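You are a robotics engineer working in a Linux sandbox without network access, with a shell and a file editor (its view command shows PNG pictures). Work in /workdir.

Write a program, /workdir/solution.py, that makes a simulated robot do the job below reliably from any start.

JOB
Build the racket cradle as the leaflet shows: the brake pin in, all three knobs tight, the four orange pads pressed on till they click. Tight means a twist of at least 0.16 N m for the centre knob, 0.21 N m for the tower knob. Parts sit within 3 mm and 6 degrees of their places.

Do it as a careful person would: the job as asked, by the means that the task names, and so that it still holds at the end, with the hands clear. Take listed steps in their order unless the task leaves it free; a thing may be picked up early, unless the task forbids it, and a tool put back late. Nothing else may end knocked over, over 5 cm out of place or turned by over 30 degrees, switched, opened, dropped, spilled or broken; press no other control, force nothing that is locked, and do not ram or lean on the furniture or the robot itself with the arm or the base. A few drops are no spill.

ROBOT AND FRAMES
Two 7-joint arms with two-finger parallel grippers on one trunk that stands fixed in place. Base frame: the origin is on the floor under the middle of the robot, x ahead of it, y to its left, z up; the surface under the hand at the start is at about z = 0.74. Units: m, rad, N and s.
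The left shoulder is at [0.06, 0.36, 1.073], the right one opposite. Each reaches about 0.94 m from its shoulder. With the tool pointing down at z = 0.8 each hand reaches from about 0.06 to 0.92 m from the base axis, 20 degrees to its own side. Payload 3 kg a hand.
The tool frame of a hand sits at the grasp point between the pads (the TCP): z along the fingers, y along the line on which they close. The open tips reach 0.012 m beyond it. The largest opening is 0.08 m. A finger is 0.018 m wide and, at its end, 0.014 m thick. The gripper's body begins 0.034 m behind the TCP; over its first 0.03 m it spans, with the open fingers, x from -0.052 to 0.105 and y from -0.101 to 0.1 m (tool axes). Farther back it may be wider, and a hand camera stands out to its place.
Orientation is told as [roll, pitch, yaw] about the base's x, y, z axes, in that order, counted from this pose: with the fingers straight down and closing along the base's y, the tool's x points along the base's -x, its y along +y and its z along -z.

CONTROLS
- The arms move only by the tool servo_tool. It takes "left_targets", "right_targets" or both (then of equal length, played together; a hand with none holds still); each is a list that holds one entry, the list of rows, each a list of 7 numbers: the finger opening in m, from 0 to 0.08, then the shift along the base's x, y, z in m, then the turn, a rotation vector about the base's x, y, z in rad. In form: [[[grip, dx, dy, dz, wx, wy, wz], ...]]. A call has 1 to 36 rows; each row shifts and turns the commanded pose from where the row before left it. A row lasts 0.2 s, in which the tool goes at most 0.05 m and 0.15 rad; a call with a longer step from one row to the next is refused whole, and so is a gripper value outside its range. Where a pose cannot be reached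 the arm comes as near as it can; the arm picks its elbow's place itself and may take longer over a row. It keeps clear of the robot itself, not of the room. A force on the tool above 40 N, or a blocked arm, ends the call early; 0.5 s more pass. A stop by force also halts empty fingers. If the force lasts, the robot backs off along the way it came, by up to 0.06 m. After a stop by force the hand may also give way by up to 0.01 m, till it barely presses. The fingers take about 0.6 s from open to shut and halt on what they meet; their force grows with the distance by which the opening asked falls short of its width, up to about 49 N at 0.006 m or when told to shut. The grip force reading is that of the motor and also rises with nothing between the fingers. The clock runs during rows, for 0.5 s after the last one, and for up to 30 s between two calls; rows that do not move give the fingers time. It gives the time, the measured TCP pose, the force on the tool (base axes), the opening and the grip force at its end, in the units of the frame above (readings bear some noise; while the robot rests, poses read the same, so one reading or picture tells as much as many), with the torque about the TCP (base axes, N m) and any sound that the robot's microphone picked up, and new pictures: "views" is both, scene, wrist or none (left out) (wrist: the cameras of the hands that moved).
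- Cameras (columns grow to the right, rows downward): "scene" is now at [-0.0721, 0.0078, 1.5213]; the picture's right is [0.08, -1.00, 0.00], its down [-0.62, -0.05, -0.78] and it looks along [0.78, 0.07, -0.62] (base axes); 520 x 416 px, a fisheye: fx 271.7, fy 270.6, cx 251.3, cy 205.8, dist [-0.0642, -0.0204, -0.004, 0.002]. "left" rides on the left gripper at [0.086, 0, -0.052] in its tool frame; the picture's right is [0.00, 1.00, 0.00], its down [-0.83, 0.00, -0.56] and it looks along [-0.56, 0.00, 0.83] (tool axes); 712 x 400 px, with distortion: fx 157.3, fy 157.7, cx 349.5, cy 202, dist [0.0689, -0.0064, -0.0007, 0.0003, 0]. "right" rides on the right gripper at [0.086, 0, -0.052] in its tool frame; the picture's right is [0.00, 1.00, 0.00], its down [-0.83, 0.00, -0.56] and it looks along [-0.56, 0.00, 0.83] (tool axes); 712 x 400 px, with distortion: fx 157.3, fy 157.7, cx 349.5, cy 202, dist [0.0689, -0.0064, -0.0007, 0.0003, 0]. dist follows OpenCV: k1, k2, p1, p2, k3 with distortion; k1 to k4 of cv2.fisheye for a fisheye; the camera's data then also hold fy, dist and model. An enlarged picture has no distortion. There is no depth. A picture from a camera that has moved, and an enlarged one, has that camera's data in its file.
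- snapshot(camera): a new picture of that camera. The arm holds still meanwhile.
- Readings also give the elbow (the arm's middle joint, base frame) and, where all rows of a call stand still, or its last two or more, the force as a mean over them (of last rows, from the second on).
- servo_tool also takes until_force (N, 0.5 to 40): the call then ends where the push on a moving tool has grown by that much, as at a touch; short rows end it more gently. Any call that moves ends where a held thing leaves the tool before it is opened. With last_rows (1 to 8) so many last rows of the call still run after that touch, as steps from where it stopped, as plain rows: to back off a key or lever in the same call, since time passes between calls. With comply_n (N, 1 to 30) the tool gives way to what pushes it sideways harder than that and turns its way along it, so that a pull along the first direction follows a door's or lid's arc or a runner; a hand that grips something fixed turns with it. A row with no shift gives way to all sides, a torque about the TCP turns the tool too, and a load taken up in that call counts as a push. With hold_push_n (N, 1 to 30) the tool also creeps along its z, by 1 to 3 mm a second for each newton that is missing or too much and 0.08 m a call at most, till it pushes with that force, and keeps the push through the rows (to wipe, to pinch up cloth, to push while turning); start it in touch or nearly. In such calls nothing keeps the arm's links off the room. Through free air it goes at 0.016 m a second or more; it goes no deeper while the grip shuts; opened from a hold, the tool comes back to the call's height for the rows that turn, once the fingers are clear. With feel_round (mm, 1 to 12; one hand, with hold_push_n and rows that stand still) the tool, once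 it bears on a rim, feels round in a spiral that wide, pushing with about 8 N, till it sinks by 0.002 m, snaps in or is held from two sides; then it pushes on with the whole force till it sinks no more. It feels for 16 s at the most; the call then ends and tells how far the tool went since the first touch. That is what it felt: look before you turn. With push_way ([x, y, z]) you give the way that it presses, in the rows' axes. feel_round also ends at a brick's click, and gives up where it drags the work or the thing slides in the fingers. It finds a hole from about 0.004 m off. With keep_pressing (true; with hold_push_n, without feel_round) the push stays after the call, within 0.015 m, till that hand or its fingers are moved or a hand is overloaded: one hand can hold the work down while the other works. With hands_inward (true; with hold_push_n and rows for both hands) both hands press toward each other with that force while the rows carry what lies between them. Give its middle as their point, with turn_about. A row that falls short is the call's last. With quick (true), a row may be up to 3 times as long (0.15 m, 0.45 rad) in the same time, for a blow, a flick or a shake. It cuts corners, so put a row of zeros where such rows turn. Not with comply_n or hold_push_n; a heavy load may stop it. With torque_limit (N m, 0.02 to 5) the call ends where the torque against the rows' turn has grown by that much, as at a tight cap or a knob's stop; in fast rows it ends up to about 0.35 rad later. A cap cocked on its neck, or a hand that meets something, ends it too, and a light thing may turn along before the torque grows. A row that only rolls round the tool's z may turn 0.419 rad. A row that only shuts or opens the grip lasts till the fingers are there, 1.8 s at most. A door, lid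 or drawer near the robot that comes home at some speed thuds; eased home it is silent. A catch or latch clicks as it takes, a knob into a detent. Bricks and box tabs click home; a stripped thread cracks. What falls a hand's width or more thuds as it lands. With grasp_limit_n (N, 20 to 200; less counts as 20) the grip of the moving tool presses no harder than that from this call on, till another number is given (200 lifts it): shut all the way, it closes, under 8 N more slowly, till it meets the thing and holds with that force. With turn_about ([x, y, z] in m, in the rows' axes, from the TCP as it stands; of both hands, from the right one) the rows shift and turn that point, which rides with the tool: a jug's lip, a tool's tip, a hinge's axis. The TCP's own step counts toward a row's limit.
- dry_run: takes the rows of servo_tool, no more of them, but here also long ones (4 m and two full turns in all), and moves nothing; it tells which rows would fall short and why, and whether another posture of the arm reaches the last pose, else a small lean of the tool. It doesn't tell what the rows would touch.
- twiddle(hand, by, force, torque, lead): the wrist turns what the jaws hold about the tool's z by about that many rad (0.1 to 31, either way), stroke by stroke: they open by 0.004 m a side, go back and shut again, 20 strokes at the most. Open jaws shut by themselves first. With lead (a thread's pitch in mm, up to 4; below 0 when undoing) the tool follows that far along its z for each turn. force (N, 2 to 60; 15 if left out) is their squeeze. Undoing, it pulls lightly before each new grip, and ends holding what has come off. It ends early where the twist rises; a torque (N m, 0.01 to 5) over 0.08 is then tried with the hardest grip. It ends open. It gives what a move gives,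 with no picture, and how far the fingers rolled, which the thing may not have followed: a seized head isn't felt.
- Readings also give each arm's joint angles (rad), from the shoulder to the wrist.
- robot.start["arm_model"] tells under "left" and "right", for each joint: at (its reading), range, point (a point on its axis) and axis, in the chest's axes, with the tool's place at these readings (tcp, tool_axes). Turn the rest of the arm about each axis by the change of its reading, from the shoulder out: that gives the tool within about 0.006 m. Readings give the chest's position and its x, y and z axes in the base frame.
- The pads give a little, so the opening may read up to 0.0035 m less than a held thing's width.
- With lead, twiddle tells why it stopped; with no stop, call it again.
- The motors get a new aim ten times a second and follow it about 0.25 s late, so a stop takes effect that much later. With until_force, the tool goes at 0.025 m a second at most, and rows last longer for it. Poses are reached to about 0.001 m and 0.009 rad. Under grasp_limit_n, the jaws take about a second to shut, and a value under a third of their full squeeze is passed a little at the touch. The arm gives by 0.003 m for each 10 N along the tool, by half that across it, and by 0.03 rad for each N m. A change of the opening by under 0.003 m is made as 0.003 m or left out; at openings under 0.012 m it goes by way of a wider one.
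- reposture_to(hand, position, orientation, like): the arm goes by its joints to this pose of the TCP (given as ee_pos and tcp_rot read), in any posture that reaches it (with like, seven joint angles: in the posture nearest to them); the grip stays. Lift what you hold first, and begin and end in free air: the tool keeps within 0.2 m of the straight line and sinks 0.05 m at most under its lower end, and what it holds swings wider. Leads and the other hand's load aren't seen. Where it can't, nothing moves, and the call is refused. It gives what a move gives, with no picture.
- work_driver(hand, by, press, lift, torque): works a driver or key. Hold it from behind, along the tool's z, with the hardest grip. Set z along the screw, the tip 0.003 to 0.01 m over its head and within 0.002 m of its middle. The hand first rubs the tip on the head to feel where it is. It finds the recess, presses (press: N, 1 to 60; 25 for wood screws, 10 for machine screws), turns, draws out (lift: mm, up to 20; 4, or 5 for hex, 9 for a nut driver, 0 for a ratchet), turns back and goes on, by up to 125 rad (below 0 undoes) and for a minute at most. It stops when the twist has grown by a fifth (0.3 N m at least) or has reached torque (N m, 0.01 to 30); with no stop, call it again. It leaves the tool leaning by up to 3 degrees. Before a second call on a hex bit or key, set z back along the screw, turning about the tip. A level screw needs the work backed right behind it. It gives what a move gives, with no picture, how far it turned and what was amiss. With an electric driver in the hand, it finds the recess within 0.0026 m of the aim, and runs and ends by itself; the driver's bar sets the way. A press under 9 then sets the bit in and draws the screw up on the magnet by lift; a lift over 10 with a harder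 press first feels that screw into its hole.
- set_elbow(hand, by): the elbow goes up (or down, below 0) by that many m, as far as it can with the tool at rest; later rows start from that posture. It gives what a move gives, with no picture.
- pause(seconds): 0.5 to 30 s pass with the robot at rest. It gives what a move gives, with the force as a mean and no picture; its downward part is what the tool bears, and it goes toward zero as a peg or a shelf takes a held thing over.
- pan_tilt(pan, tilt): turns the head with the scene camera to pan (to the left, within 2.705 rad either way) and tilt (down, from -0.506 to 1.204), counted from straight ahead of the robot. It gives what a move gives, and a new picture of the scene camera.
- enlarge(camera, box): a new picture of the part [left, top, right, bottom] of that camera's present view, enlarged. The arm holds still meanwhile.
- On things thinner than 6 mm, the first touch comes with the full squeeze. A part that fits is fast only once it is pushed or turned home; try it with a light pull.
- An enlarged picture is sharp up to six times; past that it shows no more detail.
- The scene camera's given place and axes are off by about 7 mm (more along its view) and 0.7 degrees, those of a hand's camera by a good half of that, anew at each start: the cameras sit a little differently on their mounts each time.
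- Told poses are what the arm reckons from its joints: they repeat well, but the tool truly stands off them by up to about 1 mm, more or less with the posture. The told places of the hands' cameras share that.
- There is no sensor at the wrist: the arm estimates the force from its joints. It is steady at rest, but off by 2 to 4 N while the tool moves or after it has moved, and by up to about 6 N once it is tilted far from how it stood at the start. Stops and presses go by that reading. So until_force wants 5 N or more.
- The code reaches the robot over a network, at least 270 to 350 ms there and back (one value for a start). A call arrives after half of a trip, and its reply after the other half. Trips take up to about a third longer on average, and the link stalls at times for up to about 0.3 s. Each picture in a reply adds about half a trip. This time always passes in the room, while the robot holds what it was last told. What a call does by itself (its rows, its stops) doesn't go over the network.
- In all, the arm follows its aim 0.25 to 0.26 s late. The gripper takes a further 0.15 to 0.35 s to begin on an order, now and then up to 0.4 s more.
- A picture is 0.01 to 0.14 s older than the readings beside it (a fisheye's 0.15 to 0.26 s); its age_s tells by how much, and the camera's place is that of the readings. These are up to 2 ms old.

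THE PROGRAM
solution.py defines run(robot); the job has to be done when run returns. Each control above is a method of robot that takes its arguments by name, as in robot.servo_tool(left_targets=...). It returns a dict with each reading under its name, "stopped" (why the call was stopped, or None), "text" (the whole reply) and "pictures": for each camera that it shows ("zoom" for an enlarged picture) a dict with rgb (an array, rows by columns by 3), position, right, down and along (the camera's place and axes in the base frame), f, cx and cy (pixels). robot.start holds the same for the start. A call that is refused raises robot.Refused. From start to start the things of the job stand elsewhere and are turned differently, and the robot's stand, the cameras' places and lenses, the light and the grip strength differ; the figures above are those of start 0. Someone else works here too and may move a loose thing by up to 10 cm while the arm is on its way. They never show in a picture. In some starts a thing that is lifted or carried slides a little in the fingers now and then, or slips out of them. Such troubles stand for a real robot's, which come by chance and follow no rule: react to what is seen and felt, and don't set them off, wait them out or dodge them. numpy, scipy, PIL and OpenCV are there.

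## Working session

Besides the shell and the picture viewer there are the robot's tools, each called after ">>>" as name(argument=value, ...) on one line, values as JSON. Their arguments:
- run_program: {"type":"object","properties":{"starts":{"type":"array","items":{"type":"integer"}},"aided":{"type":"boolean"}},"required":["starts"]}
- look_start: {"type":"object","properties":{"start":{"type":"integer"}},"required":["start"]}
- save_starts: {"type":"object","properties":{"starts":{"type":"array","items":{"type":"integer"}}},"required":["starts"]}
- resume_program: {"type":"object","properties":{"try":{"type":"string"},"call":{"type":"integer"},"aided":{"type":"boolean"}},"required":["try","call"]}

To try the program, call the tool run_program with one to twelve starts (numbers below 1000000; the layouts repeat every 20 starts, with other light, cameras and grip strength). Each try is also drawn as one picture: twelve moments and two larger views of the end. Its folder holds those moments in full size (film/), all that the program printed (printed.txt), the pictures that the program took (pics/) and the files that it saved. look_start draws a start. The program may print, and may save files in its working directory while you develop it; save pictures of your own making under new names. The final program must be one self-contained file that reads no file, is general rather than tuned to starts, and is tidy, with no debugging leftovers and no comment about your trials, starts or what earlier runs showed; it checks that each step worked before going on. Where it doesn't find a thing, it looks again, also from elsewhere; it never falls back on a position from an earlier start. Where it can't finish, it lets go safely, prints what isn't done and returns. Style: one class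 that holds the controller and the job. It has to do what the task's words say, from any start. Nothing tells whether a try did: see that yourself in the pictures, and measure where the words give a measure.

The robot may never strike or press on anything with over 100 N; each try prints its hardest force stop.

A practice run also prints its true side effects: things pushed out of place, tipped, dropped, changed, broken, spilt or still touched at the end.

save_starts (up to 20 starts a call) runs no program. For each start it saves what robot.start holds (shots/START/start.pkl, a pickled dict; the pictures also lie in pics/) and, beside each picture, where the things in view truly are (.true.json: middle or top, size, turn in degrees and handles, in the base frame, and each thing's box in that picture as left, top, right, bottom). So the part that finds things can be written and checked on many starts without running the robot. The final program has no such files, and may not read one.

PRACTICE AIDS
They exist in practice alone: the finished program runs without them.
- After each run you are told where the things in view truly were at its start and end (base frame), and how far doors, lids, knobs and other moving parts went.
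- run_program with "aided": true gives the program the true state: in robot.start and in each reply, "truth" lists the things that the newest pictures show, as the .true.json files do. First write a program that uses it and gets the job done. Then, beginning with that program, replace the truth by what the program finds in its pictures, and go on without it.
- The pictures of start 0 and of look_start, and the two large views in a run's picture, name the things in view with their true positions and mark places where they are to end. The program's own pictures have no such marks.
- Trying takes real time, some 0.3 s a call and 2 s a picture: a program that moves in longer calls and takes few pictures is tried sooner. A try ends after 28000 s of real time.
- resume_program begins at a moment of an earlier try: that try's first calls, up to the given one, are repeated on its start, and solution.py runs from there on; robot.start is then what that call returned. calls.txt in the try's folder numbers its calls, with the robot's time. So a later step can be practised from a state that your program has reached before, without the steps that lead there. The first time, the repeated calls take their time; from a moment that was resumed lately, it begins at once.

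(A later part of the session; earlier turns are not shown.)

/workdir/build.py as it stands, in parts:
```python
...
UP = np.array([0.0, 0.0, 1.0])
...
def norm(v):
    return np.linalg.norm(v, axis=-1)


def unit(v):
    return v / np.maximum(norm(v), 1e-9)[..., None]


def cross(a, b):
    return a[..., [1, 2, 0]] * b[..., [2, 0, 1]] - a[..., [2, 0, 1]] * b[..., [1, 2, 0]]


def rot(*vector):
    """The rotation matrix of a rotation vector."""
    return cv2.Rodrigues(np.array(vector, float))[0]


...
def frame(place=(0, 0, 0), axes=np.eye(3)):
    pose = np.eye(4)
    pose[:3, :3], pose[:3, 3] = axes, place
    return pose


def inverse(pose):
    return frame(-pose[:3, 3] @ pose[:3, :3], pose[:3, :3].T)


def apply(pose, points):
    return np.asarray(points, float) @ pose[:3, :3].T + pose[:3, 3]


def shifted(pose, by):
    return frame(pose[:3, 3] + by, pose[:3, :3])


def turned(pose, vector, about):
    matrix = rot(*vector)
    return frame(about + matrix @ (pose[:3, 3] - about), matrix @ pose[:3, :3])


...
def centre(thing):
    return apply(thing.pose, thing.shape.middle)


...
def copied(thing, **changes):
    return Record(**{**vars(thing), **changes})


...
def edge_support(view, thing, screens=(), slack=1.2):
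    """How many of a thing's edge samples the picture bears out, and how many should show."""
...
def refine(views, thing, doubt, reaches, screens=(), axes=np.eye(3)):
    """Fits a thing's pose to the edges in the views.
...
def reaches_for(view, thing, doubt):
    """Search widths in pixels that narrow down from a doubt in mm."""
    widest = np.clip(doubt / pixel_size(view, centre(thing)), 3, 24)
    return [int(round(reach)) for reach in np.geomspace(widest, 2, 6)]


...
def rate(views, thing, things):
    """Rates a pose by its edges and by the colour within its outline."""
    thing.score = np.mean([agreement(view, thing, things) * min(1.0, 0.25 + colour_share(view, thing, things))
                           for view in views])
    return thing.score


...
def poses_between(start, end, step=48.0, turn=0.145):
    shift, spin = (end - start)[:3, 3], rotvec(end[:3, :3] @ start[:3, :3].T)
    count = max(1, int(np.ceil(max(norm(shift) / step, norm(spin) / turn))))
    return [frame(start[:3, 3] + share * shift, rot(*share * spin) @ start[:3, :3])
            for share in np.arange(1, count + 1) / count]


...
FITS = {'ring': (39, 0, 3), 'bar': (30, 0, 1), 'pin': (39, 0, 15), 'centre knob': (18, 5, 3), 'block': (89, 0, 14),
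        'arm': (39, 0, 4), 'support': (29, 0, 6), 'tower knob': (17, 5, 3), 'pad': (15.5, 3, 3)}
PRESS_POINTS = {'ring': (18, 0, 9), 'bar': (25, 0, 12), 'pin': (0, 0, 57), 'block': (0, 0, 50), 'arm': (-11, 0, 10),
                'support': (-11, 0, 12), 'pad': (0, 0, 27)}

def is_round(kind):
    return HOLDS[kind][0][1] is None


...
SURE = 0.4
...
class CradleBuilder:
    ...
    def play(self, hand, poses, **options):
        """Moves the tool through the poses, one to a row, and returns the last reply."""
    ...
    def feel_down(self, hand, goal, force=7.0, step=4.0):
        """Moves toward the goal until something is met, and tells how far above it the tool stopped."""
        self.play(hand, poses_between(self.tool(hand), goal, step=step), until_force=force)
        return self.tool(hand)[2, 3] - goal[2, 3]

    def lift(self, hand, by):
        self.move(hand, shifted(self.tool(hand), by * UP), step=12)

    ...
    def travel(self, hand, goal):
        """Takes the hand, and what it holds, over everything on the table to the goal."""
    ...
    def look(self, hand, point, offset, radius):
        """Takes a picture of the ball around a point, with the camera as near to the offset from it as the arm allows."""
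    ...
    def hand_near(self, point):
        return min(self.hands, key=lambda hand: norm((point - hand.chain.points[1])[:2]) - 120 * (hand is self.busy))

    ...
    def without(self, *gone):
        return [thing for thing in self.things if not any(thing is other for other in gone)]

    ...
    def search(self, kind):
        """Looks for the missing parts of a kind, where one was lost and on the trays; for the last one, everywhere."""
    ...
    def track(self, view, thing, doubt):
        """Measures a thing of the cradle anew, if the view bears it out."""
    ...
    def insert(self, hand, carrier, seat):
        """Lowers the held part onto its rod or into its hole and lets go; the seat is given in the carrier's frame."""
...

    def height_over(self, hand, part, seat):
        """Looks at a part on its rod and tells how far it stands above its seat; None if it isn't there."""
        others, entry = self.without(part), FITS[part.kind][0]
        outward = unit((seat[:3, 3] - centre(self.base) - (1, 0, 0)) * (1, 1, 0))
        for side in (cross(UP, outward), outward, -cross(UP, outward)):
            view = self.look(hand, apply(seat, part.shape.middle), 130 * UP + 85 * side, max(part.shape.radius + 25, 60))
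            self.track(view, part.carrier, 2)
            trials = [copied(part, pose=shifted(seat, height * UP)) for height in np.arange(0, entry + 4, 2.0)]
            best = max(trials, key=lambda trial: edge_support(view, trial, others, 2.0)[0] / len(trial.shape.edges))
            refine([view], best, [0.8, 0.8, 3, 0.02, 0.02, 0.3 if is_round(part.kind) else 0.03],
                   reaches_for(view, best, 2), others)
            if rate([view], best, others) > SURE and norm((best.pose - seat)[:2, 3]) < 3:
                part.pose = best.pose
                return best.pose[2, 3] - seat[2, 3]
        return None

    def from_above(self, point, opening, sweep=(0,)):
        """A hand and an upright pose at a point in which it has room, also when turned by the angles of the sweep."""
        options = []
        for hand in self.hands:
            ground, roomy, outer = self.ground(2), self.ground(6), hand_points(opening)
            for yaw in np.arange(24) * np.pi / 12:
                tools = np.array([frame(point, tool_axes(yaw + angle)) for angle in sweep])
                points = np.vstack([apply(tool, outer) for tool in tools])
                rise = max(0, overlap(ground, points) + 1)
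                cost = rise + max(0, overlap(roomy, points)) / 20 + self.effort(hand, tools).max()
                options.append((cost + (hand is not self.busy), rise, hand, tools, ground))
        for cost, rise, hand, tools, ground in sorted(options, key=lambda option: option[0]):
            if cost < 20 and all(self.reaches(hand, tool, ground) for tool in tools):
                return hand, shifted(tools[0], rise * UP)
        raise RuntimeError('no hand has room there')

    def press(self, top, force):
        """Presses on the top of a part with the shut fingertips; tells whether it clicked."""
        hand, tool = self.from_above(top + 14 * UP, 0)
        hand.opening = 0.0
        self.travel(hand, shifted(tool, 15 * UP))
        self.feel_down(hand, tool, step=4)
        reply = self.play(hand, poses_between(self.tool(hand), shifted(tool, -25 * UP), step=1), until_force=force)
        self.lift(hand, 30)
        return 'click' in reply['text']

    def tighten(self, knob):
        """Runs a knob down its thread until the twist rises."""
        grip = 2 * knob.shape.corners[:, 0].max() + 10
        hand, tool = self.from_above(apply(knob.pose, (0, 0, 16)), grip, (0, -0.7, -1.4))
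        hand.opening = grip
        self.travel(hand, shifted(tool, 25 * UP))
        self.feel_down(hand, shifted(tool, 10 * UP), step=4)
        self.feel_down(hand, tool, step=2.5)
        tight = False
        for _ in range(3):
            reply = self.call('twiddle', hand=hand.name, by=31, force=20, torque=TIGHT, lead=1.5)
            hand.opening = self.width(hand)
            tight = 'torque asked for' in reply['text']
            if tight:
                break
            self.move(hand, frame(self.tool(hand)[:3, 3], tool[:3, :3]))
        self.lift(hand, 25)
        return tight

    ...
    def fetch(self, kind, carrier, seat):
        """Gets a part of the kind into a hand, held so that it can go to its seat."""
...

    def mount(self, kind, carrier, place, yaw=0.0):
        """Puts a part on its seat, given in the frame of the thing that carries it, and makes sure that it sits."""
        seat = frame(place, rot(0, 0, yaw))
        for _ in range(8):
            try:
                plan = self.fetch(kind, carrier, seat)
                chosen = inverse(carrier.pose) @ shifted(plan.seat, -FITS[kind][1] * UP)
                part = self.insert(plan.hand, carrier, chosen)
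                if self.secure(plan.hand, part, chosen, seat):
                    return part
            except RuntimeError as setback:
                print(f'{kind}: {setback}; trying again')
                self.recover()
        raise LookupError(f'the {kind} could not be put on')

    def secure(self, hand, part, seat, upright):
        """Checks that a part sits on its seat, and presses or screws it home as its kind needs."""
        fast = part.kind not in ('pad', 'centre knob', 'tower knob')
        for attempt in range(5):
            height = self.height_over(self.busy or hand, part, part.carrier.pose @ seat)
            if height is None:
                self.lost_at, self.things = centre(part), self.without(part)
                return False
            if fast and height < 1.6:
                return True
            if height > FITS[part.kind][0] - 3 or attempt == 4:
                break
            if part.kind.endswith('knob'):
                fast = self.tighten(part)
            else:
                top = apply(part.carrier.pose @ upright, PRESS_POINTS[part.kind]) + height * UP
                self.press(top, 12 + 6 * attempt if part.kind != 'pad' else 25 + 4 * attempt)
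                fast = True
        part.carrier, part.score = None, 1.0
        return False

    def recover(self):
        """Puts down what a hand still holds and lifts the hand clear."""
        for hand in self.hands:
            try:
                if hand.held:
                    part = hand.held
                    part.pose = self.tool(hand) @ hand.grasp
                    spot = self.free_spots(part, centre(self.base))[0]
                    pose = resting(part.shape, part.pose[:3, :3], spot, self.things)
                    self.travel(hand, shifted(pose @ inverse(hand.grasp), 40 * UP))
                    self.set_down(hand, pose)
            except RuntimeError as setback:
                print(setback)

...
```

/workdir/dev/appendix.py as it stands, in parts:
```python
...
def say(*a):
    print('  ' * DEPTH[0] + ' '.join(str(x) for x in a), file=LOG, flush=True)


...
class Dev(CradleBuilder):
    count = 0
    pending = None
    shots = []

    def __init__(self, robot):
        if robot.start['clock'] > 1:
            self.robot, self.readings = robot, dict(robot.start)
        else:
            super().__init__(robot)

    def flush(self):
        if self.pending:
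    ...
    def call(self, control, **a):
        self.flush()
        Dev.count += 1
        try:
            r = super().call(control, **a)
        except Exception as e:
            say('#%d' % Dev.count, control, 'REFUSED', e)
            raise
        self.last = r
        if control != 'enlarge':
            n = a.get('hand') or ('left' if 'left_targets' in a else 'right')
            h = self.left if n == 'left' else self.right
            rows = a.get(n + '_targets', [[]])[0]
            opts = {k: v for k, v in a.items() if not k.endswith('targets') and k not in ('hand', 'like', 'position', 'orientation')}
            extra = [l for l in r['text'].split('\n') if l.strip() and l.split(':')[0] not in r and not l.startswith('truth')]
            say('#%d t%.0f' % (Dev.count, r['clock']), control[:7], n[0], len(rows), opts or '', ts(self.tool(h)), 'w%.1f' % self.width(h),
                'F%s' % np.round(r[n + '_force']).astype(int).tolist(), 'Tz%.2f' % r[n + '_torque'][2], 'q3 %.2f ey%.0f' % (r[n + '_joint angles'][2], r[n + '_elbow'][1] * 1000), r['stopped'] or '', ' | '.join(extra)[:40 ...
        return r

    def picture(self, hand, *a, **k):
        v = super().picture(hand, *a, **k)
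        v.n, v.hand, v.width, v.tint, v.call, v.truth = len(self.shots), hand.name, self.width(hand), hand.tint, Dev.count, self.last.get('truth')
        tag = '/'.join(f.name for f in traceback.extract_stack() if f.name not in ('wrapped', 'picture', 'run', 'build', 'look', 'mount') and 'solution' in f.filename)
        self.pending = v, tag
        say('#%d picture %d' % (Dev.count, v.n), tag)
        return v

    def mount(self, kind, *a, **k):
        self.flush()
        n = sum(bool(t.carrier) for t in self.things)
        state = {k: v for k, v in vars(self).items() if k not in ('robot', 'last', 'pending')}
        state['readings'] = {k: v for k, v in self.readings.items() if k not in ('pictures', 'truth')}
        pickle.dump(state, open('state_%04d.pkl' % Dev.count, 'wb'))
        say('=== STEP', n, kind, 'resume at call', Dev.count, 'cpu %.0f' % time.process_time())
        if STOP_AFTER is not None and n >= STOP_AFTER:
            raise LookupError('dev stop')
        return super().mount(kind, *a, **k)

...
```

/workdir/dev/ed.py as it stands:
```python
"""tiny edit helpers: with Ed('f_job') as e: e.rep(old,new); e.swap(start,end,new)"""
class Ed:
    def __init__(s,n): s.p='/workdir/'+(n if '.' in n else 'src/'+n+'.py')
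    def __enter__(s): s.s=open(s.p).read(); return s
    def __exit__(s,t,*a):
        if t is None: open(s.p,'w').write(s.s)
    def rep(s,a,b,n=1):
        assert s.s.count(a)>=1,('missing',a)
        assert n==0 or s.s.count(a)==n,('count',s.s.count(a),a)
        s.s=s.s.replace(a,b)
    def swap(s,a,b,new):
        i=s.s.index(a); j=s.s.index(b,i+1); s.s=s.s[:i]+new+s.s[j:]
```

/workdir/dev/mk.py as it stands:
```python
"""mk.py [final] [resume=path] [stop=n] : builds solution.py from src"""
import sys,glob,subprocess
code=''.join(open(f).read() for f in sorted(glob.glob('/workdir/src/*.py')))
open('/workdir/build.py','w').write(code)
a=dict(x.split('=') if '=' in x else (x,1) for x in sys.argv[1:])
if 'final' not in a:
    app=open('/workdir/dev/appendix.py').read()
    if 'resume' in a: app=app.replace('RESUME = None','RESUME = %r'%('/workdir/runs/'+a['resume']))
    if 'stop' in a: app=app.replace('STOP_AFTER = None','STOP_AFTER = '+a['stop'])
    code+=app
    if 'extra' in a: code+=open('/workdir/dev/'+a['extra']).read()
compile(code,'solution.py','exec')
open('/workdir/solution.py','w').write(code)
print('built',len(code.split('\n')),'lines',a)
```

```bash
cd /workdir && cat > dev/lg.py <<'E'
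"""lg.py RUN [from step] [to step] [v]: condensed log"""
import sys,re
L=open('/workdir/runs/%s/log.txt'%sys.argv[1]).read().split('\n')
a=int(sys.argv[2]) if len(sys.argv)>2 else -1; b=int(sys.argv[3]) if len(sys.argv)>3 else 99; v='v' in sys.argv[4:]
step=-1
for l in L:
    s=l.strip()
    m=re.match(r'=== STEP (\d+)',s)
    if m: step=int(m.group(1))
    if not a<=step<=b or s.startswith(('end ','found ')): continue
    if s.startswith('>') and not s.startswith(('> put_down','> stopover','> press','> tighten','> recover','> find_cradle','> overlook')): continue
    if s.startswith(('< overlook','< fetch','< mount','< from_above','< take','< let_go','< inspect pin(')) and not v: continue
    if s.startswith('#'):
        if 'picture' in s:
            if v: print(s)
            continue
        plain=re.match(r'#\d+ t\d+ (repostu|servo_t) \w \d+  \(',s)
        if plain and not v and re.search(r'ey-?\d+ *$',s): continue
        s=re.sub(r' q3 \S+ ey\S+','',s).replace("'until_force'","uf").replace('servo_t ','')
    s=s.replace(' | ','|').replace('yaw ','y').replace('slant ','s').replace('lean ','l')
    print(s[:330])
E
python dev/lg.py 018_start1
```

```text
resumed from /workdir/runs/014_start1/state_0078.pkl 0.010299999999999799
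> find_cradle left
< track True base(578.6 127.7 740.0|y129.8 l0.0) s0.66
< track True bar(579.0 127.8 789.0|y130.0 l0.1) s0.85
=== STEP 2 pin resume at call 80 cpu 1
< plan plan[right c3.46 take(532.8 -208.1 761.2|y79.6 s0.0) w18 o32 early8.1 seat(543.4 170.0 762.0|y114.8 l0.0)]
< plan plan[right c3.72 take(530.6 -203.8 765.6|y-100.3 s31.5) w18 o32 early3.9 seat(543.4 170.0 762.0|y159.8 l0.0)]
#88 t168 r 9 {uf: 7.0} (530.8 -203.6 775.1|y-99.9 s31.5) w32.2 F[3, 1, 3] Tz0.20
#89 t170 r 4 {uf: 7.0} (530.0 -203.7 765.6|y-100.5 s31.5) w32.2 F[4, 0, 3] Tz0.31
< track True base(577.6 127.3 740.0|y130.1 l0.0) s0.66
< measure_grasp  (543.5 170.7 824.7|y160.9 l0.9) in tool [35.82 -0.33 33.09] [-49.4  45.4 -85.2]
#98 t185 r 3 {uf: 7.0} (537.5 160.0 853.6|y65.4 s60.2) w16.4 F[6, 1, 3] Tz0.33
#99 t190 r 20 {uf: 7.0} (537.5 160.3 814.7|y64.9 s59.9) w16.4 F[6, 0, 6] Tz0.41
< insert pin(542.3 169.8 767.1|y159.8 l0.4) s0.58
< track True base(577.4 126.7 740.0|y129.7 l0.0) s0.66
< height_over -0.18 pin(543.6 169.8 761.8|y163.9 l1.0) s0.58
< secure True
=== STEP 3 centre knob resume at call 105 cpu 2
< plan plan[right c0.13 take(691.2 -286.5 761.2|y2.5 s0.0) w38 o52 early0.0 seat(577.4 126.7 806.0|y69.7 l0.0)]
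< inspect centre knob(691.2 -286.4 748.2|y2.7 l0.0) s0.79 centre knob(691.3 -286.4 748.2|y2.7 l0.1) s0.79
< plan plan[right c0.12 take(691.2 -286.4 761.2|y2.7 s0.0) w38 o52 early0.0 seat(577.4 126.7 806.0|y69.7 l0.0)]
#113 t213 r 10 {uf: 7.0} (692.2 -286.5 772.1|y2.5 s0.3) w52.4 F[2, 0, 0] Tz-0.11
#114 t215 r 5 {uf: 7.0} (691.5 -285.9 760.7|y3.1 s0.3) w52.4 F[2, 1, 2] Tz-0.17
< track True base(577.6 127.1 740.0|y129.8 l0.0) s0.66
< measure_grasp  (577.0 127.9 840.3|y69.9 l0.4) in tool [-1.06 -0.46 13.2 ] [0.1 0.  0. ]
#123 t230 r 3 {uf: 7.0} (577.1 126.1 836.8|y69.9 s0.2) w37.2 F[3, 2, 1] Tz-0.04
#124 t232 r 10 {uf: 7.0} (577.2 126.3 832.1|y69.9 s0.2) w37.2 F[3, 1, 2] Tz0.04 stopped in row 6 (right hand): the force on the tool changed by as much as was asked; the commanded pose now lies on the row's line, as far along as the tool got
#125 t237 r 2 {'hold_push_n': 8, 'feel_round': 4, 'push_way': [0, 0, -1]} (577.2 127.7 821.6|y69.5 s0.5) w37.2 F[3, 2, 3] Tz0.00 stopped in row 2 (right hand): it sank and bears again, or is held from two sides; the commanded pose is now the measured one
#126 t238 r 3 {uf: 10} (577.2 127.7 821.6|y69.5 s0.5) w37.2 F[1, -2, 10] Tz0.00
< insert centre knob(578.0 128.6 808.4|y69.5 l0.5) s0.79
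< track True base(577.1 126.8 740.0|y129.6 l0.0) s0.66
< height_over 6.20 centre knob(577.1 128.3 807.2|y69.3 l0.1) s0.79
> tighten centre knob(577.1 128.3 807.2|y69.3 l0.1) s0.79
#133 t247 r 4 {uf: 7.0} (577.1 128.2 833.5|y90.0 s0.4) w47.1 F[3, -1, 1] Tz-0.03
#134 t249 r 5 {uf: 7.0} (577.5 127.4 822.3|y90.0 s0.2) w47.1 F[1, -1, 2] Tz-0.10
#135 t318 twiddle r 0 {'by': 31, 'force': 20, 'torque': 0.4, 'lead': 1.5} (577.1 127.0 820.0|y-80.8 s0.7) w53.9 F[3, 2, 2] Tz-0.12
#137 t393 twiddle r 0 {'by': 31, 'force': 20, 'torque': 0.4, 'lead': 1.5} (576.9 126.9 816.9|y-80.4 s0.7) w55.5 F[2, 0, 2] Tz-0.27
#139 t416 twiddle r 0 {'by': 31, 'force': 20, 'torque': 0.4, 'lead': 1.5} (576.8 126.9 816.5|y7.1 s0.4) w56.4 F[3, 0, 2] Tz-0.09 the twist at the wrist rose to the torque asked for
< tighten True
< track True base(576.8 127.1 740.0|y129.9 l0.0) s0.66
< height_over -0.50 centre knob(577.0 127.7 800.5|y75.6 l1.0) s0.79
< secure True
=== STEP 4 block resume at call 143 cpu 4
< plan plan[right c0.81 take(596.8 -310.1 787.4|y21.0 s0.0) w32 o46 early7.2 seat(481.2 241.2 800.9|y130.1 l0.1)]
< plan plan[right c0.92 take(680.0 -149.1 794.8|y-0.1 s0.1) w46 o60 early7.2 seat(481.2 241.2 800.9|y130.1 l0.1)]
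< inspect block(596.6 -308.3 747.7|y21.3 l0.5) s0.84 block(596.6 -308.3 747.7|y21.3 l0.5) s0.84
< plan plan[right c0.83 take(596.3 -308.5 794.7|y21.3 s0.5) w32 o46 early7.2 seat(481.2 241.2 800.9|y130.1 l0.1)]
#152 t434 r 9 {uf: 7.0} (596.5 -308.5 804.6|y21.2 s0.4) w46.2 F[2, 1, 1] Tz-0.03
#153 t436 r 4 {uf: 7.0} (597.2 -308.1 794.5|y21.6 s0.7) w46.2 F[2, 1, 3] Tz0.06
< track True bar(578.4 127.0 789.0|y129.5 l0.1) s0.85
< measure_grasp  (484.0 241.3 912.1|y129.7 l2.0) in tool [ 1.8  -0.23 47.17] [-0.   2.3  0. ]
#162 t449 r 3 {uf: 7.0} (483.9 241.7 941.7|y129.3 s2.5) w31.9 F[2, 1, -1] Tz0.12
#163 t457 r 36 {uf: 7.0} (483.4 242.1 870.1|y129.8 s2.0) w31.9 F[3, 1, 0] Tz-0.04
#164 t459 r 8 {uf: 7.0} (483.5 241.9 854.5|y129.8 s2.1) w31.9 F[1, 2, 3] Tz0.03
< insert block(483.7 241.9 807.3|y129.8 l0.2) s0.84
< track True bar(578.0 126.8 789.0|y129.4 l0.1) s0.85
< height_over -0.68 block(483.7 243.3 800.2|y131.5 l0.1) s0.84
< secure True
=== STEP 5 block resume at call 169 cpu 5
< plan plan[right c0.90 take(680.0 -149.1 794.8|y-0.1 s0.1) w46 o60 early7.2 seat(672.5 11.6 801.1|y129.4 l0.1)]
< inspect block(680.2 -149.1 747.8|y90.0 l0.2) s0.76 block(680.3 -149.1 747.8|y90.0 l0.2) s0.75
< plan plan[right c0.90 take(680.4 -149.0 794.8|y0.0 s0.2) w46 o60 early7.2 seat(672.5 11.6 801.1|y129.4 l0.1)]
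#177 t482 r 10 {uf: 7.0} (680.1 -149.2 804.0|y0.4 s0.1) w59.8 F[1, 1, 2] Tz0.12
#178 t483 r 4 {uf: 7.0} (680.8 -148.4 795.5|y-0.1 s0.5) w59.8 F[2, -1, 3] Tz0.05
< track True bar(577.9 126.4 789.0|y129.5 l0.1) s0.85
< measure_grasp  (672.2 11.0 911.8|y129.7 l0.7) in tool [ 1.200e-01 -1.000e-02  4.736e+01] [ -0.4  -0.3 -90.3]
#187 t497 r 4 {uf: 7.0} (672.6 12.4 942.2|y39.2 s0.9) w45.6 F[1, 1, 0] Tz-0.01
#188 t505 r 36 {uf: 7.0} (672.8 12.1 869.4|y39.2 s0.6) w45.6 F[1, 2, 1] Tz-0.10
#189 t507 r 8 {uf: 7.0} (672.4 12.1 854.8|y39.2 s0.6) w45.6 F[1, 0, 2] Tz-0.06
< insert block(672.8 11.8 807.4|y129.6 l0.2) s0.76
< track True bar(577.8 126.4 789.0|y130.1 l0.1) s0.85
< height_over -1.21 block(672.4 11.7 799.9|y129.4 l0.4) s0.76
< secure True
=== STEP 6 arm resume at call 194 cpu 7
! LookupError dev stop
> recover
```

```bash
cd /workdir && grep -n -i twiddle runs/018_start1/calls.txt | cut -c1-300; python - <<'E'
s=open('dev/appendix.py').read()
s=s.replace("""extra = [l for l in r['text'].split('\\n') if l.strip() and l.split(':')[0] not in r and not l.startswith('truth')]""","""extra = [l for l in r['text'].split('\\n') if l.strip() and (l.split(':')[0] not in self.usual) and not l.startswith(('truth', 'stopped'))]""")
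s=s.replace("    pending = None\n","    pending = None\n    usual = set('clock|chest position|chest axes|head pan, tilt'.split('|')) | {a + b for a in ('left_', 'right_') for b in 'ee_pos|tcp_rot|force|torque|gripper_width|grip_force|joint angles|elbow'.split('|')}\n",1)
s=s.replace("r['stopped'] or '', ' | '.join(extra)[:400])","(r['stopped'] or '').replace('the force on the tool changed by as much as was asked', 'TOUCH').split('; the commanded')[0], ' | '.join(extra)[:400])")
open('dev/appendix.py','w').write(s)
E
python dev/mk.py
```

```text
135:135 318.4 s twiddle
137:137 392.7 s twiddle
139:139 415.7 s twiddle
built 1969 lines {}
```

>>> resume_program(try="runs/018_start1", call=194)

```text
start 1: the program ran to its end; ended at 684 s after 58 calls; force stops 0; side effects: none; picture: runs/019_start1/film.png
truly, at the start (base frame, m): cradle base middle [0.577, 0.127, 0.78], turned 130.0 degrees; thrust ring middle [0.752, -0.205, 0.752], turned 90.0 degrees; turntable bar middle [0.775, 0.134, 0.79], turned -103.0 degrees; brake pin middle [0.537, -0.184, 0.757], turned -10.0 degrees; tower block middle [0.68, -0.149, 0.773], turned -90.0 degrees; shoulder arm middle [0.754, 0.459, 0.776], turned -1.0 degrees; head support middle [0.543, 0.518, 0.775], turned -91.0 degrees; tower block middle [0.596, -0.308, 0.773], turned -159.0 degrees; shoulder arm middle [0.639, 0.462, 0.776], turned -1.0 degrees; head support middle [0.541, 0.413, 0.775], turned -91.0 degrees; centre knob middle [0.691, -0.286, 0.757], turned 3.0 degrees; tower knob middle [0.521, -0.248, 0.757], turned -101.0 degrees; shoulder pad middle [0.528, -0.111, 0.761], turned -97.0 degrees; shoulder pad middle [0.622, -0.201, 0.761], turned -138.0 degrees; tower knob middle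 [0.759, -0.309, 0.757], turned 178.0 degrees; shoulder pad middle [0.529, -0.302, 0.761], turned 27.0 degrees
truly, at the end (base frame, m): cradle base middle [0.577, 0.127, 0.78], turned 130.0 degrees; thrust ring middle [0.577, 0.128, 0.784], turned -159.0 degrees; turntable bar middle [0.578, 0.127, 0.839], turned -51.0 degrees; brake pin middle [0.542, 0.169, 0.793], turned 172.0 degrees; tower block middle [0.673, 0.012, 0.826], turned -50.0 degrees; shoulder arm middle [0.754, 0.459, 0.776], turned -1.0 degrees; head support middle [0.543, 0.518, 0.775], turned -91.0 degrees; tower block middle [0.483, 0.242, 0.826], turned -57.0 degrees; shoulder arm middle [0.498, 0.225, 0.88], turned 130.0 degrees; head support middle [0.541, 0.413, 0.775], turned -91.0 degrees; centre knob middle [0.577, 0.127, 0.81], turned -58.0 degrees; tower knob middle [0.521, -0.248, 0.757], turned -101.0 degrees; shoulder pad middle [0.528, -0.111, 0.761], turned -97.0 degrees; shoulder pad middle [0.622, -0.201, 0.761], turned -138.0 degrees; shoulder pad middle [0.529, -0.302, 0.761], turned 27.0 degrees; shoulder pad middle [0.669, -0.224, 0.761], turned 117.0 degrees
arm: no hand has room there; trying again
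arm: no way is found to take the arm; trying again
arm: no way is found to take the arm; trying again
arm: no way is found to take the arm; trying again
arm: no way is found to take the arm; trying again
arm: no way is found to take the arm; trying again
arm: no way is found to take the arm; trying again
arm: no way is found to take the arm; trying again
Stopped: the arm could not be put on. Not done: arm, arm, support, support, tower knob, tower knob, pad, pad, pad, pad.
calls 252 clock 684 cpu 42 MB 135
```

```bash
cd /workdir && python dev/lg.py 019_start1 | head -60
```

```text
resumed from /workdir/runs/018_start1/state_0194.pkl 0.01439999999999988
> find_cradle right
#195 t518 r 5  (489.2 174.1 964.6|y135.0 s17.3) w59.8 F[1, 0, 4] Tz-0.10  right joints allow a turn about the tool's z of: [3.84, -2.443]
< track True base(577.2 127.1 740.0|y129.7 l0.0) s0.66
< track True bar(578.0 126.7 789.0|y129.6 l0.1) s0.85
=== STEP 6 arm resume at call 196 cpu 1
< plan plan[left c1.15 take(662.1 462.5 761.2|y-91.3 s0.0) w48 o62 early0.0 seat(476.0 250.1 850.8|y129.6 l0.1)]
< plan plan[left c1.53 take(790.2 459.6 761.2|y178.7 s0.0) w40 o54 early0.0 seat(476.0 250.1 850.8|y129.6 l0.1)]
#198 t526 l 9  (684.2 396.1 882.9|y-90.0 s17.1) w58.9 F[2, 0, 2] Tz0.12  left joints allow a turn about the tool's z of: [2.618, -4.189]
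#200 t530 l 11  (681.7 462.4 904.5|y0.5 s0.4) w58.9 F[1, -2, 0] Tz0.12  left joints allow a turn about the tool's z of: [4.014, -2.793]
< inspect arm(671.8 462.1 747.2|y-1.3 l0.1) s0.80 arm(671.8 462.1 747.2|y-1.3 l0.1) s0.80 cpu 1.1
< plan plan[left c0.77 take(661.8 462.4 761.3|y-91.3 s0.1) w48 o62 early0.0 seat(476.0 250.1 850.8|y129.6 l0.1)]
#202 t534 l 12  (661.3 461.7 815.0|y-91.8 s0.2) w62.0 F[-1, -1, 1] Tz0.07  left joints allow a turn about the tool's z of: [2.443, -4.363]
#204 t537 l 9 {uf: 7.0} (662.2 463.2 771.5|y-91.3 s0.2) w62.0 F[0, -2, 1] Tz0.06  left joints allow a turn about the tool's z of: [2.443, -4.363]
#205 t539 l 5 {uf: 7.0} (660.7 462.0 761.0|y-91.3 s0.4) w62.0 F[1, 0, 2] Tz0.09  left joints allow a turn about the tool's z of: [2.443, -4.363]
#206 t541 l 1  (660.8 462.2 761.2|y-91.3 s0.4) w47.4 F[1, -2, 1] Tz0.02  left_mean force: [1.51, -0.52, 2.04]|right_mean force: [2.22, -0.7, 0.83]|left joints allow a turn about the tool's z of: [2.443, -4.363]
#207 t542 l 2  (660.6 462.3 776.2|y-91.3 s0.4) w47.4 F[0, 0, 0] Tz0.08  left joints allow a turn about the tool's z of: [2.443, -4.363]
#208 t545 l 6  (660.6 461.7 912.5|y-91.3 s0.2) w47.4 F[1, -2, 0] Tz0.17  left joints allow a turn about the tool's z of: [2.443, -4.363]
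< track True bar(579.2 127.9 789.0|y129.4 l0.1) s0.85
#211 t551 l 3  (484.7 244.6 925.0|y39.6 s0.2) w47.4 F[1, 0, 0] Tz0.11  left joints allow a turn about the tool's z of: [4.538, -1.047]
< measure_grasp  (478.9 252.8 912.4|y129.7 l0.6) in tool [-0.73 10.06 12.57] [  0.4  -0.1 -90.1]
#213 t553 l 2  (482.7 242.1 916.1|y39.6 s0.3) w47.4 F[-1, -2, -2] Tz0.10  left joints allow a turn about the tool's z of: [4.538, -1.047]
#214 t554 l 3 {uf: 7.0} (482.9 243.9 908.3|y39.6 s0.5) w47.4 F[0, -2, 0] Tz0.12  left joints allow a turn about the tool's z of: [4.538, -1.047]
#215 t558 l 23 {uf: 7.0} (482.9 243.6 886.3|y39.1 s0.5) w47.4 F[0, 0, 3] Tz0.05 stopped in row 13 (left hand): TOUCH left joints allow a turn about the tool's z of: [4.538, -1.047]
#216 t563 l 2 {'hold_push_n': 8, 'feel_round': 4, 'push_way': [0, 0, -1]} (482.9 242.6 863.6|y39.1 s0.3) w47.7 F[0, -1, 2] Tz-0.04 stopped in row 2 (left hand): it sank and bears again, or is held from two sides left_mean force: [-0.55, -0.92, 5.48]|right_mean force: [1.44, 0.72, 1.36]|left joints allow a turn about the tool's z
#217 t564 l 1  (482.8 242.6 863.6|y39.1 s0.3) w61.7 F[0, -2, 1] Tz-0.05  left_mean force: [0.44, -1.9, 1.06]|right_mean force: [1.06, 1.29, 1.37]|left joints allow a turn about the tool's z of: [4.712, -1.047]
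#218 t566 l 3  (482.8 243.0 892.2|y39.1 s0.3) w61.7 F[1, -3, 2] Tz0.00  left joints allow a turn about the tool's z of: [4.538, -1.047]
< insert arm(477.1 250.8 851.0|y129.2 l0.1) s0.80
#219 t567 l 1  (483.2 243.1 910.9|y39.1 s0.3) w61.7 F[1, -2, 1] Tz0.03  left joints allow a turn about the tool's z of: [4.538, -1.047]
#220 t568 l 2  (498.3 226.8 957.1|y39.1 s0.3) w61.7 F[-1, -1, 0] Tz0.02  left joints allow a turn about the tool's z of: [4.538, -1.047]
< track True bar(579.2 127.9 789.0|y129.5 l0.1) s0.85
< height_over 4.94 arm(477.3 250.9 855.8|y129.4 l2.1) s0.80
> press [484.4, 242.9, 865.8] 12
! RuntimeError no hand has room there
! RuntimeError no hand has room there
! RuntimeError no hand has room there
> recover
#222 t572 l 11  (789.0 434.2 927.6|y-45.1 s0.3) w61.7 F[1, -1, 1] Tz0.07  left joints allow a turn about the tool's z of: [3.142, -3.142]
#223 t573 l 1  (788.6 433.2 905.9|y-45.0 s0.2) w61.7 F[1, 0, 4] Tz-0.08  left joints allow a turn about the tool's z of: [3.142, -3.142]
#225 t579 l 20  (742.1 501.5 906.2|y120.0 s0.3) w61.7 F[0, -1, 0] Tz0.08  left joints allow a turn about the tool's z of: [5.934, -0.524]
< inspect arm(786.6 459.5 747.7|y-1.3 l0.0) s0.86 arm(786.6 459.5 747.7|y-1.3 l0.0) s0.86
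> stopover arm(786.6 459.5 747.7|y-1.3 l0.0) s0.86 arr(1, 4, 4)
< stopover  cpu 4.4
! RuntimeError no way is found to take the arm
> recover
#227 t588 l 11  (791.7 479.1 904.8|y30.2 s0.4) w61.7 F[0, -1, 1] Tz0.04  left joints allow a turn about the tool's z of: [4.363, -1.92]
< inspect arm(786.7 459.7 748.0|y-1.3 l0.1) s0.81 arm(786.7 459.7 748.0|y-1.3 l0.2) s0.81
> stopover arm(786.7 459.7 748.0|y-1.3 l0.1) s0.81 arr(1, 4, 4)
< stopover  cpu 4.5
! RuntimeError no way is found to take the arm
> recover
< inspect arm(786.7 459.7 747.9|y-1.3 l0.0) s0.85 arm(786.7 459.7 748.0|y-1.3 l0.1) s0.85
> stopover arm(786.7 459.7 747.9|y-1.3 l0.0) s0.85 arr(1, 4, 4)
< stopover  cpu 4.3
! RuntimeError no way is found to take the arm
> recover
#235 t619 l 10  (754.2 416.3 905.8|y-105.1 s0.6) w61.7 F[2, 0, 1] Tz0.13  left joints allow a turn about the tool's z of: [2.094, -4.363]
#237 t625 l 19  (793.7 480.7 905.1|y45.3 s0.6) w61.7 F[-1, -1, 0] Tz0.21  left joints allow a turn about the tool's z of: [4.538, -1.745]
< inspect arm(786.6 459.7 747.9|y-1.3 l0.1) s0.84 arm(786.6 459.7 747.9|y-1.3 l0.1) s0.84
> stopover arm(786.6 459.7 747.9|y-1.3 l0.1) s0.84 arr(1, 4, 4)
```

```bash
cd /workdir && sed -i "s/and not l.startswith(('truth', 'stopped'))/and not l.startswith(('truth', 'stopped')) and 'joints allow' not in l and 'mean force' not in l/" dev/appendix.py && grep -n "picture" runs/019_start1/log.txt | head -8 && python dev/show.py 019_start1 4 5 6 label
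```

```text
4:  #196 picture 0 find_cradle
21:      #199 picture 1 fetch/inspect
24:      #201 picture 2 fetch/inspect
30:      #203 picture 3 fetch/take
41:      #210 picture 4 insert/aim_at
46:      #212 picture 5 insert/measure_grasp
61:      #221 picture 6 secure/height_over
77:      #224 picture 7 fetch/inspect
```

View /tmp/a.png

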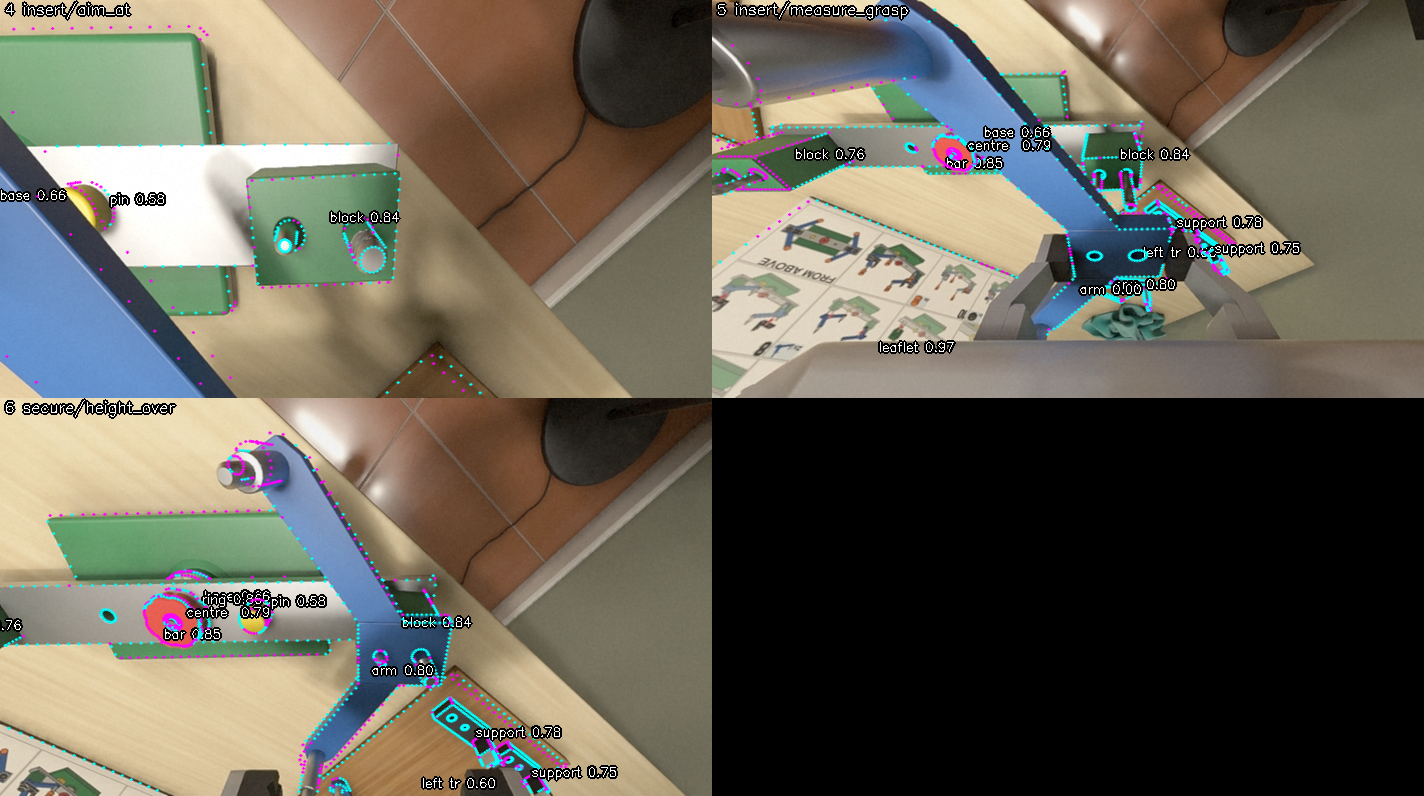

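```bash
cd /workdir && python - <<'E'
import sys; sys.path.insert(0,'dev')
from ed import Ed
with Ed('e_reach') as e:
    e.swap("PRESS_POINTS = {","def is_round",'''# Where the fingertips press a part home, and how wide they stand open to straddle its rods.
PRESSES = {'ring': ((0, 0, 9), 25), 'bar': ((0, 0, 12), 25), 'pin': ((0, 0, 57), 0), 'block': ((0, 0, 50), 17),
           'arm': ((-11, 0, 10), 17), 'support': ((-11, 0, 12), 17), 'pad': ((0, 0, 27), 0)}
# These overhang the block, and may tip forward on their rods until the tower knob clamps them.
TIPPING = ('arm', 'support')


''')
with Ed('f_job') as e:
    e.swap("    def height_over(","    def from_above(",'''    def height_over(self, hand, part, seat):
        """Looks at a part on its rod and tells how far it stands above its seat; None if it isn't there."""
        others, entry, middle = self.without(part), FITS[part.kind][0], apply(seat, part.shape.middle)
        outward = unit((seat[:3, 3] - centre(self.base) - (1, 0, 0)) * (1, 1, 0))
        tips, tilt = ((0, -0.05, -0.1), 0.04) if part.kind in TIPPING else ((0,), 0.02)
        poses = [shifted(turned(seat, tip * seat[:3, 1], middle * (1, 1, 0) + seat[2, 3] * UP), height * UP)
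                 for tip in tips for height in np.arange(0, entry + 4, 2.0)]
        for side in (cross(UP, outward), outward, -cross(UP, outward)):
            view = self.look(hand, middle, 130 * UP + 85 * side, max(part.shape.radius + 25, 60))
            self.track(view, part.carrier, 2)
            trials = sorted((copied(part, pose=pose) for pose in poses), key=lambda t: -edge_support(view, t, others, 2.0)[0])
            for trial in trials[:3]:
                refine([view], trial, [0.8, 0.8, 3, tilt, tilt, 0.3 if is_round(part.kind) else 0.06],
                       reaches_for(view, trial, 2.5), others)
            best = max(trials[:3], key=lambda trial: rate([view], trial, others))
            if best.score > SURE and norm((best.pose - seat)[:2, 3]) < 3:
                part.pose = best.pose
                return centre(best)[2] - middle[2]
        return None

''')
    e.swap("    def press(self","    def tighten(",'''    def press(self, top, opening, force):
        """Presses on the top of a part with the fingertips; tells whether it clicked."""
        hand, tool = self.from_above(top + 14 * UP, opening)
        hand.opening = opening
        self.travel(hand, shifted(tool, (35 if opening else 12) * UP))
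        self.feel_down(hand, tool, step=4)
        reply = self.play(hand, poses_between(self.tool(hand), shifted(tool, -25 * UP), step=1), until_force=force)
        self.lift(hand, 40)
        return 'click' in reply['text']

''')
    e.swap("    def mount(self","    def recover(",'''    def mount(self, kind, carrier, place, yaw=0.0):
        """Puts a part on its seat, given in the frame of the thing that carries it, and makes sure that it sits."""
        upright, part = frame(place, rot(0, 0, yaw)), None
        for _ in range(8):
            try:
                if not (part and part.carrier):
                    plan = self.fetch(kind, carrier, upright)
                    seat = inverse(carrier.pose) @ shifted(plan.seat, -FITS[kind][1] * UP)
                    part = self.insert(plan.hand, carrier, seat)
                self.secure(part, seat, upright)
                return part
            except RuntimeError as setback:
                print(f'{kind}: {setback}; trying again')
                self.recover()
        raise LookupError(f'the {kind} could not be put on')

    def secure(self, part, seat, upright):
        """Checks that a part sits on its seat, and presses or screws it home as its kind needs."""
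        fast = part.kind not in ('pad', 'centre knob', 'tower knob')
        for attempt in range(5):
            height = self.height_over(self.busy or self.hand_near(centre(part)), part, part.carrier.pose @ seat)
            if height is None:
                part.carrier, self.lost_at, self.things = None, centre(part), self.without(part)
                raise RuntimeError(f'the {part.kind} is not on its seat')
            if fast and height < (3 if part.kind in TIPPING else 1.6):
                return
            if height > FITS[part.kind][0] - 3 or attempt == 4:
                break
            if part.kind.endswith('knob'):
                fast = self.tighten(part)
            else:
                point, opening = PRESSES[part.kind]
                top = apply(part.carrier.pose @ upright, point) + height * UP
                self.press(top, opening, 12 + 6 * attempt if part.kind != 'pad' else 25 + 4 * attempt)
                fast = True
        part.carrier, part.score = None, 1.0
        raise RuntimeError(f'the {part.kind} is stuck above its seat')

''')
with Ed('dev/appendix.py') as e:
    e.rep("""        say('#%d picture %d' % (Dev.count, v.n), tag)""","""        say('#%d picture %d' % (Dev.count, v.n), tag)
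        if v.truth: say('TRUE', '; '.join('%s %s %s' % (t['name'].split()[-1], np.round(np.array(t['middle']) * 1000).astype(int).tolist(), t.get('turn')) for t in v.truth if 'middle' in t and t['middle'][2] > .795))""")
E
python dev/mk.py; head -c 500 shots/0/pics/*scene.true.json 2>/dev/null || ls shots/0
```

```text
built 1979 lines {}
{"time_s": 0.0, "things": [{"name": "cradle base", "centre": [0.436, 0.152, 0.78], "size": [0.2, 0.12, 0.079], "yaw": 160.0, "tilt": 0, "foot_top_z": [0.74, 0.819], "box": [193, 257, 251, 314]}, {"name": "thrust ring", "centre": [0.53, -0.251, 0.752], "size": [0.046, 0.044, 0.009], "yaw": -79.0, "tilt": 0, "foot_top_z": [0.748, 0.757], "box": [330, 262, 342, 275]}, {"name": "turntable bar", "centre": [0.664, 0.099, 0.79], "size": [0.36, 0.045, 0.1], "yaw": -96.0, "tilt": 0, "foot_top_z": [0.74, 
```

```bash
cd /workdir && python - <<'E'
import sys; sys.path.insert(0,'dev')
from ed import Ed
with Ed('dev/appendix.py') as e:
    e.swap("        if v.truth: say('TRUE'","        return v","""        if v.truth: say('TRUE', '; '.join('%s %s y%d t%d' % (t['name'].split()[-1], np.round(np.array(t['centre']) * 1000).astype(int).tolist(), t['yaw'], t['tilt']) for t in v.truth if 'centre' in t and t['centre'][2] > .82 and t['name'] != 'leaflet'))
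""")
E
python dev/mk.py
```

```text
built 1979 lines {}
```

>>> resume_program(try="runs/018_start1", call=194, aided=true)

```text
start 1: the program ran to its end; ended at 1129 s after 307 calls; force stops 0; side effects: none; picture: runs/020_start1/film.png
truly, at the start (base frame, m): cradle base middle [0.577, 0.127, 0.78], turned 130.0 degrees; thrust ring middle [0.752, -0.205, 0.752], turned 90.0 degrees; turntable bar middle [0.775, 0.134, 0.79], turned -103.0 degrees; brake pin middle [0.537, -0.184, 0.757], turned -10.0 degrees; tower block middle [0.68, -0.149, 0.773], turned -90.0 degrees; shoulder arm middle [0.754, 0.459, 0.776], turned -1.0 degrees; head support middle [0.543, 0.518, 0.775], turned -91.0 degrees; tower block middle [0.596, -0.308, 0.773], turned -159.0 degrees; shoulder arm middle [0.639, 0.462, 0.776], turned -1.0 degrees; head support middle [0.541, 0.413, 0.775], turned -91.0 degrees; centre knob middle [0.691, -0.286, 0.757], turned 3.0 degrees; tower knob middle [0.521, -0.248, 0.757], turned -101.0 degrees; shoulder pad middle [0.528, -0.111, 0.761], turned -97.0 degrees; shoulder pad middle [0.622, -0.201, 0.761], turned -138.0 degrees; tower knob middle [0.759, -0.309, 0.757], turned 178.0 degrees; shoulder pad middle [0.529, -0.302, 0.761], turned 27.0 degrees
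truly, at the end (base frame, m): cradle base middle [0.584, 0.133, 0.78], turned 126.0 degrees; thrust ring middle [0.584, 0.134, 0.784], turned -163.0 degrees; turntable bar middle [0.585, 0.133, 0.839], turned -55.0 degrees; brake pin middle [0.552, 0.178, 0.792], turned 171.0 degrees; tower block middle [0.671, 0.011, 0.826], turned -54.0 degrees; shoulder arm middle [0.658, 0.03, 0.879], turned -53.0 degrees; head support middle [0.506, 0.245, 0.889], turned 129.0 degrees; tower block middle [0.499, 0.254, 0.826], turned -51.0 degrees; shoulder arm middle [0.512, 0.236, 0.879], turned 126.0 degrees; head support middle [0.664, 0.021, 0.889], turned -51.0 degrees; centre knob middle [0.584, 0.133, 0.81], turned -62.0 degrees; tower knob middle [0.492, 0.263, 0.888], turned -4.0 degrees; shoulder pad middle [0.528, -0.111, 0.761], turned -97.0 degrees; shoulder pad middle [0.622, -0.201, 0.761], turned -138.0 degrees; tower knob middle [0.503, -0.281, 0.761], turned 82.0 degrees; shoulder pad middle [0.529, -0.302, 0.761], turned 27.0 degrees
tower knob: the tower knob slipped out of the fingers; trying again
tower knob: the left arm stopped: stopped in row 1 (left hand): the held thing left the tool; the commanded pose is now the measured one; trying again
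tower knob: the tower knob does not go on; trying again
the right arm finds no way
tower knob: the tower knob is not where it was; trying again
tower knob: the tower knob has moved; trying again
tower knob: the tower knob slipped out of the fingers; trying again
tower knob: the tower knob slipped out of the fingers; trying again
tower knob: the tower knob is not where it was; trying again
Stopped: the tower knob could not be put on. Not done: tower knob, tower knob, pad, pad, pad, pad.
calls 501 clock 1128 cpu 30 MB 139
```

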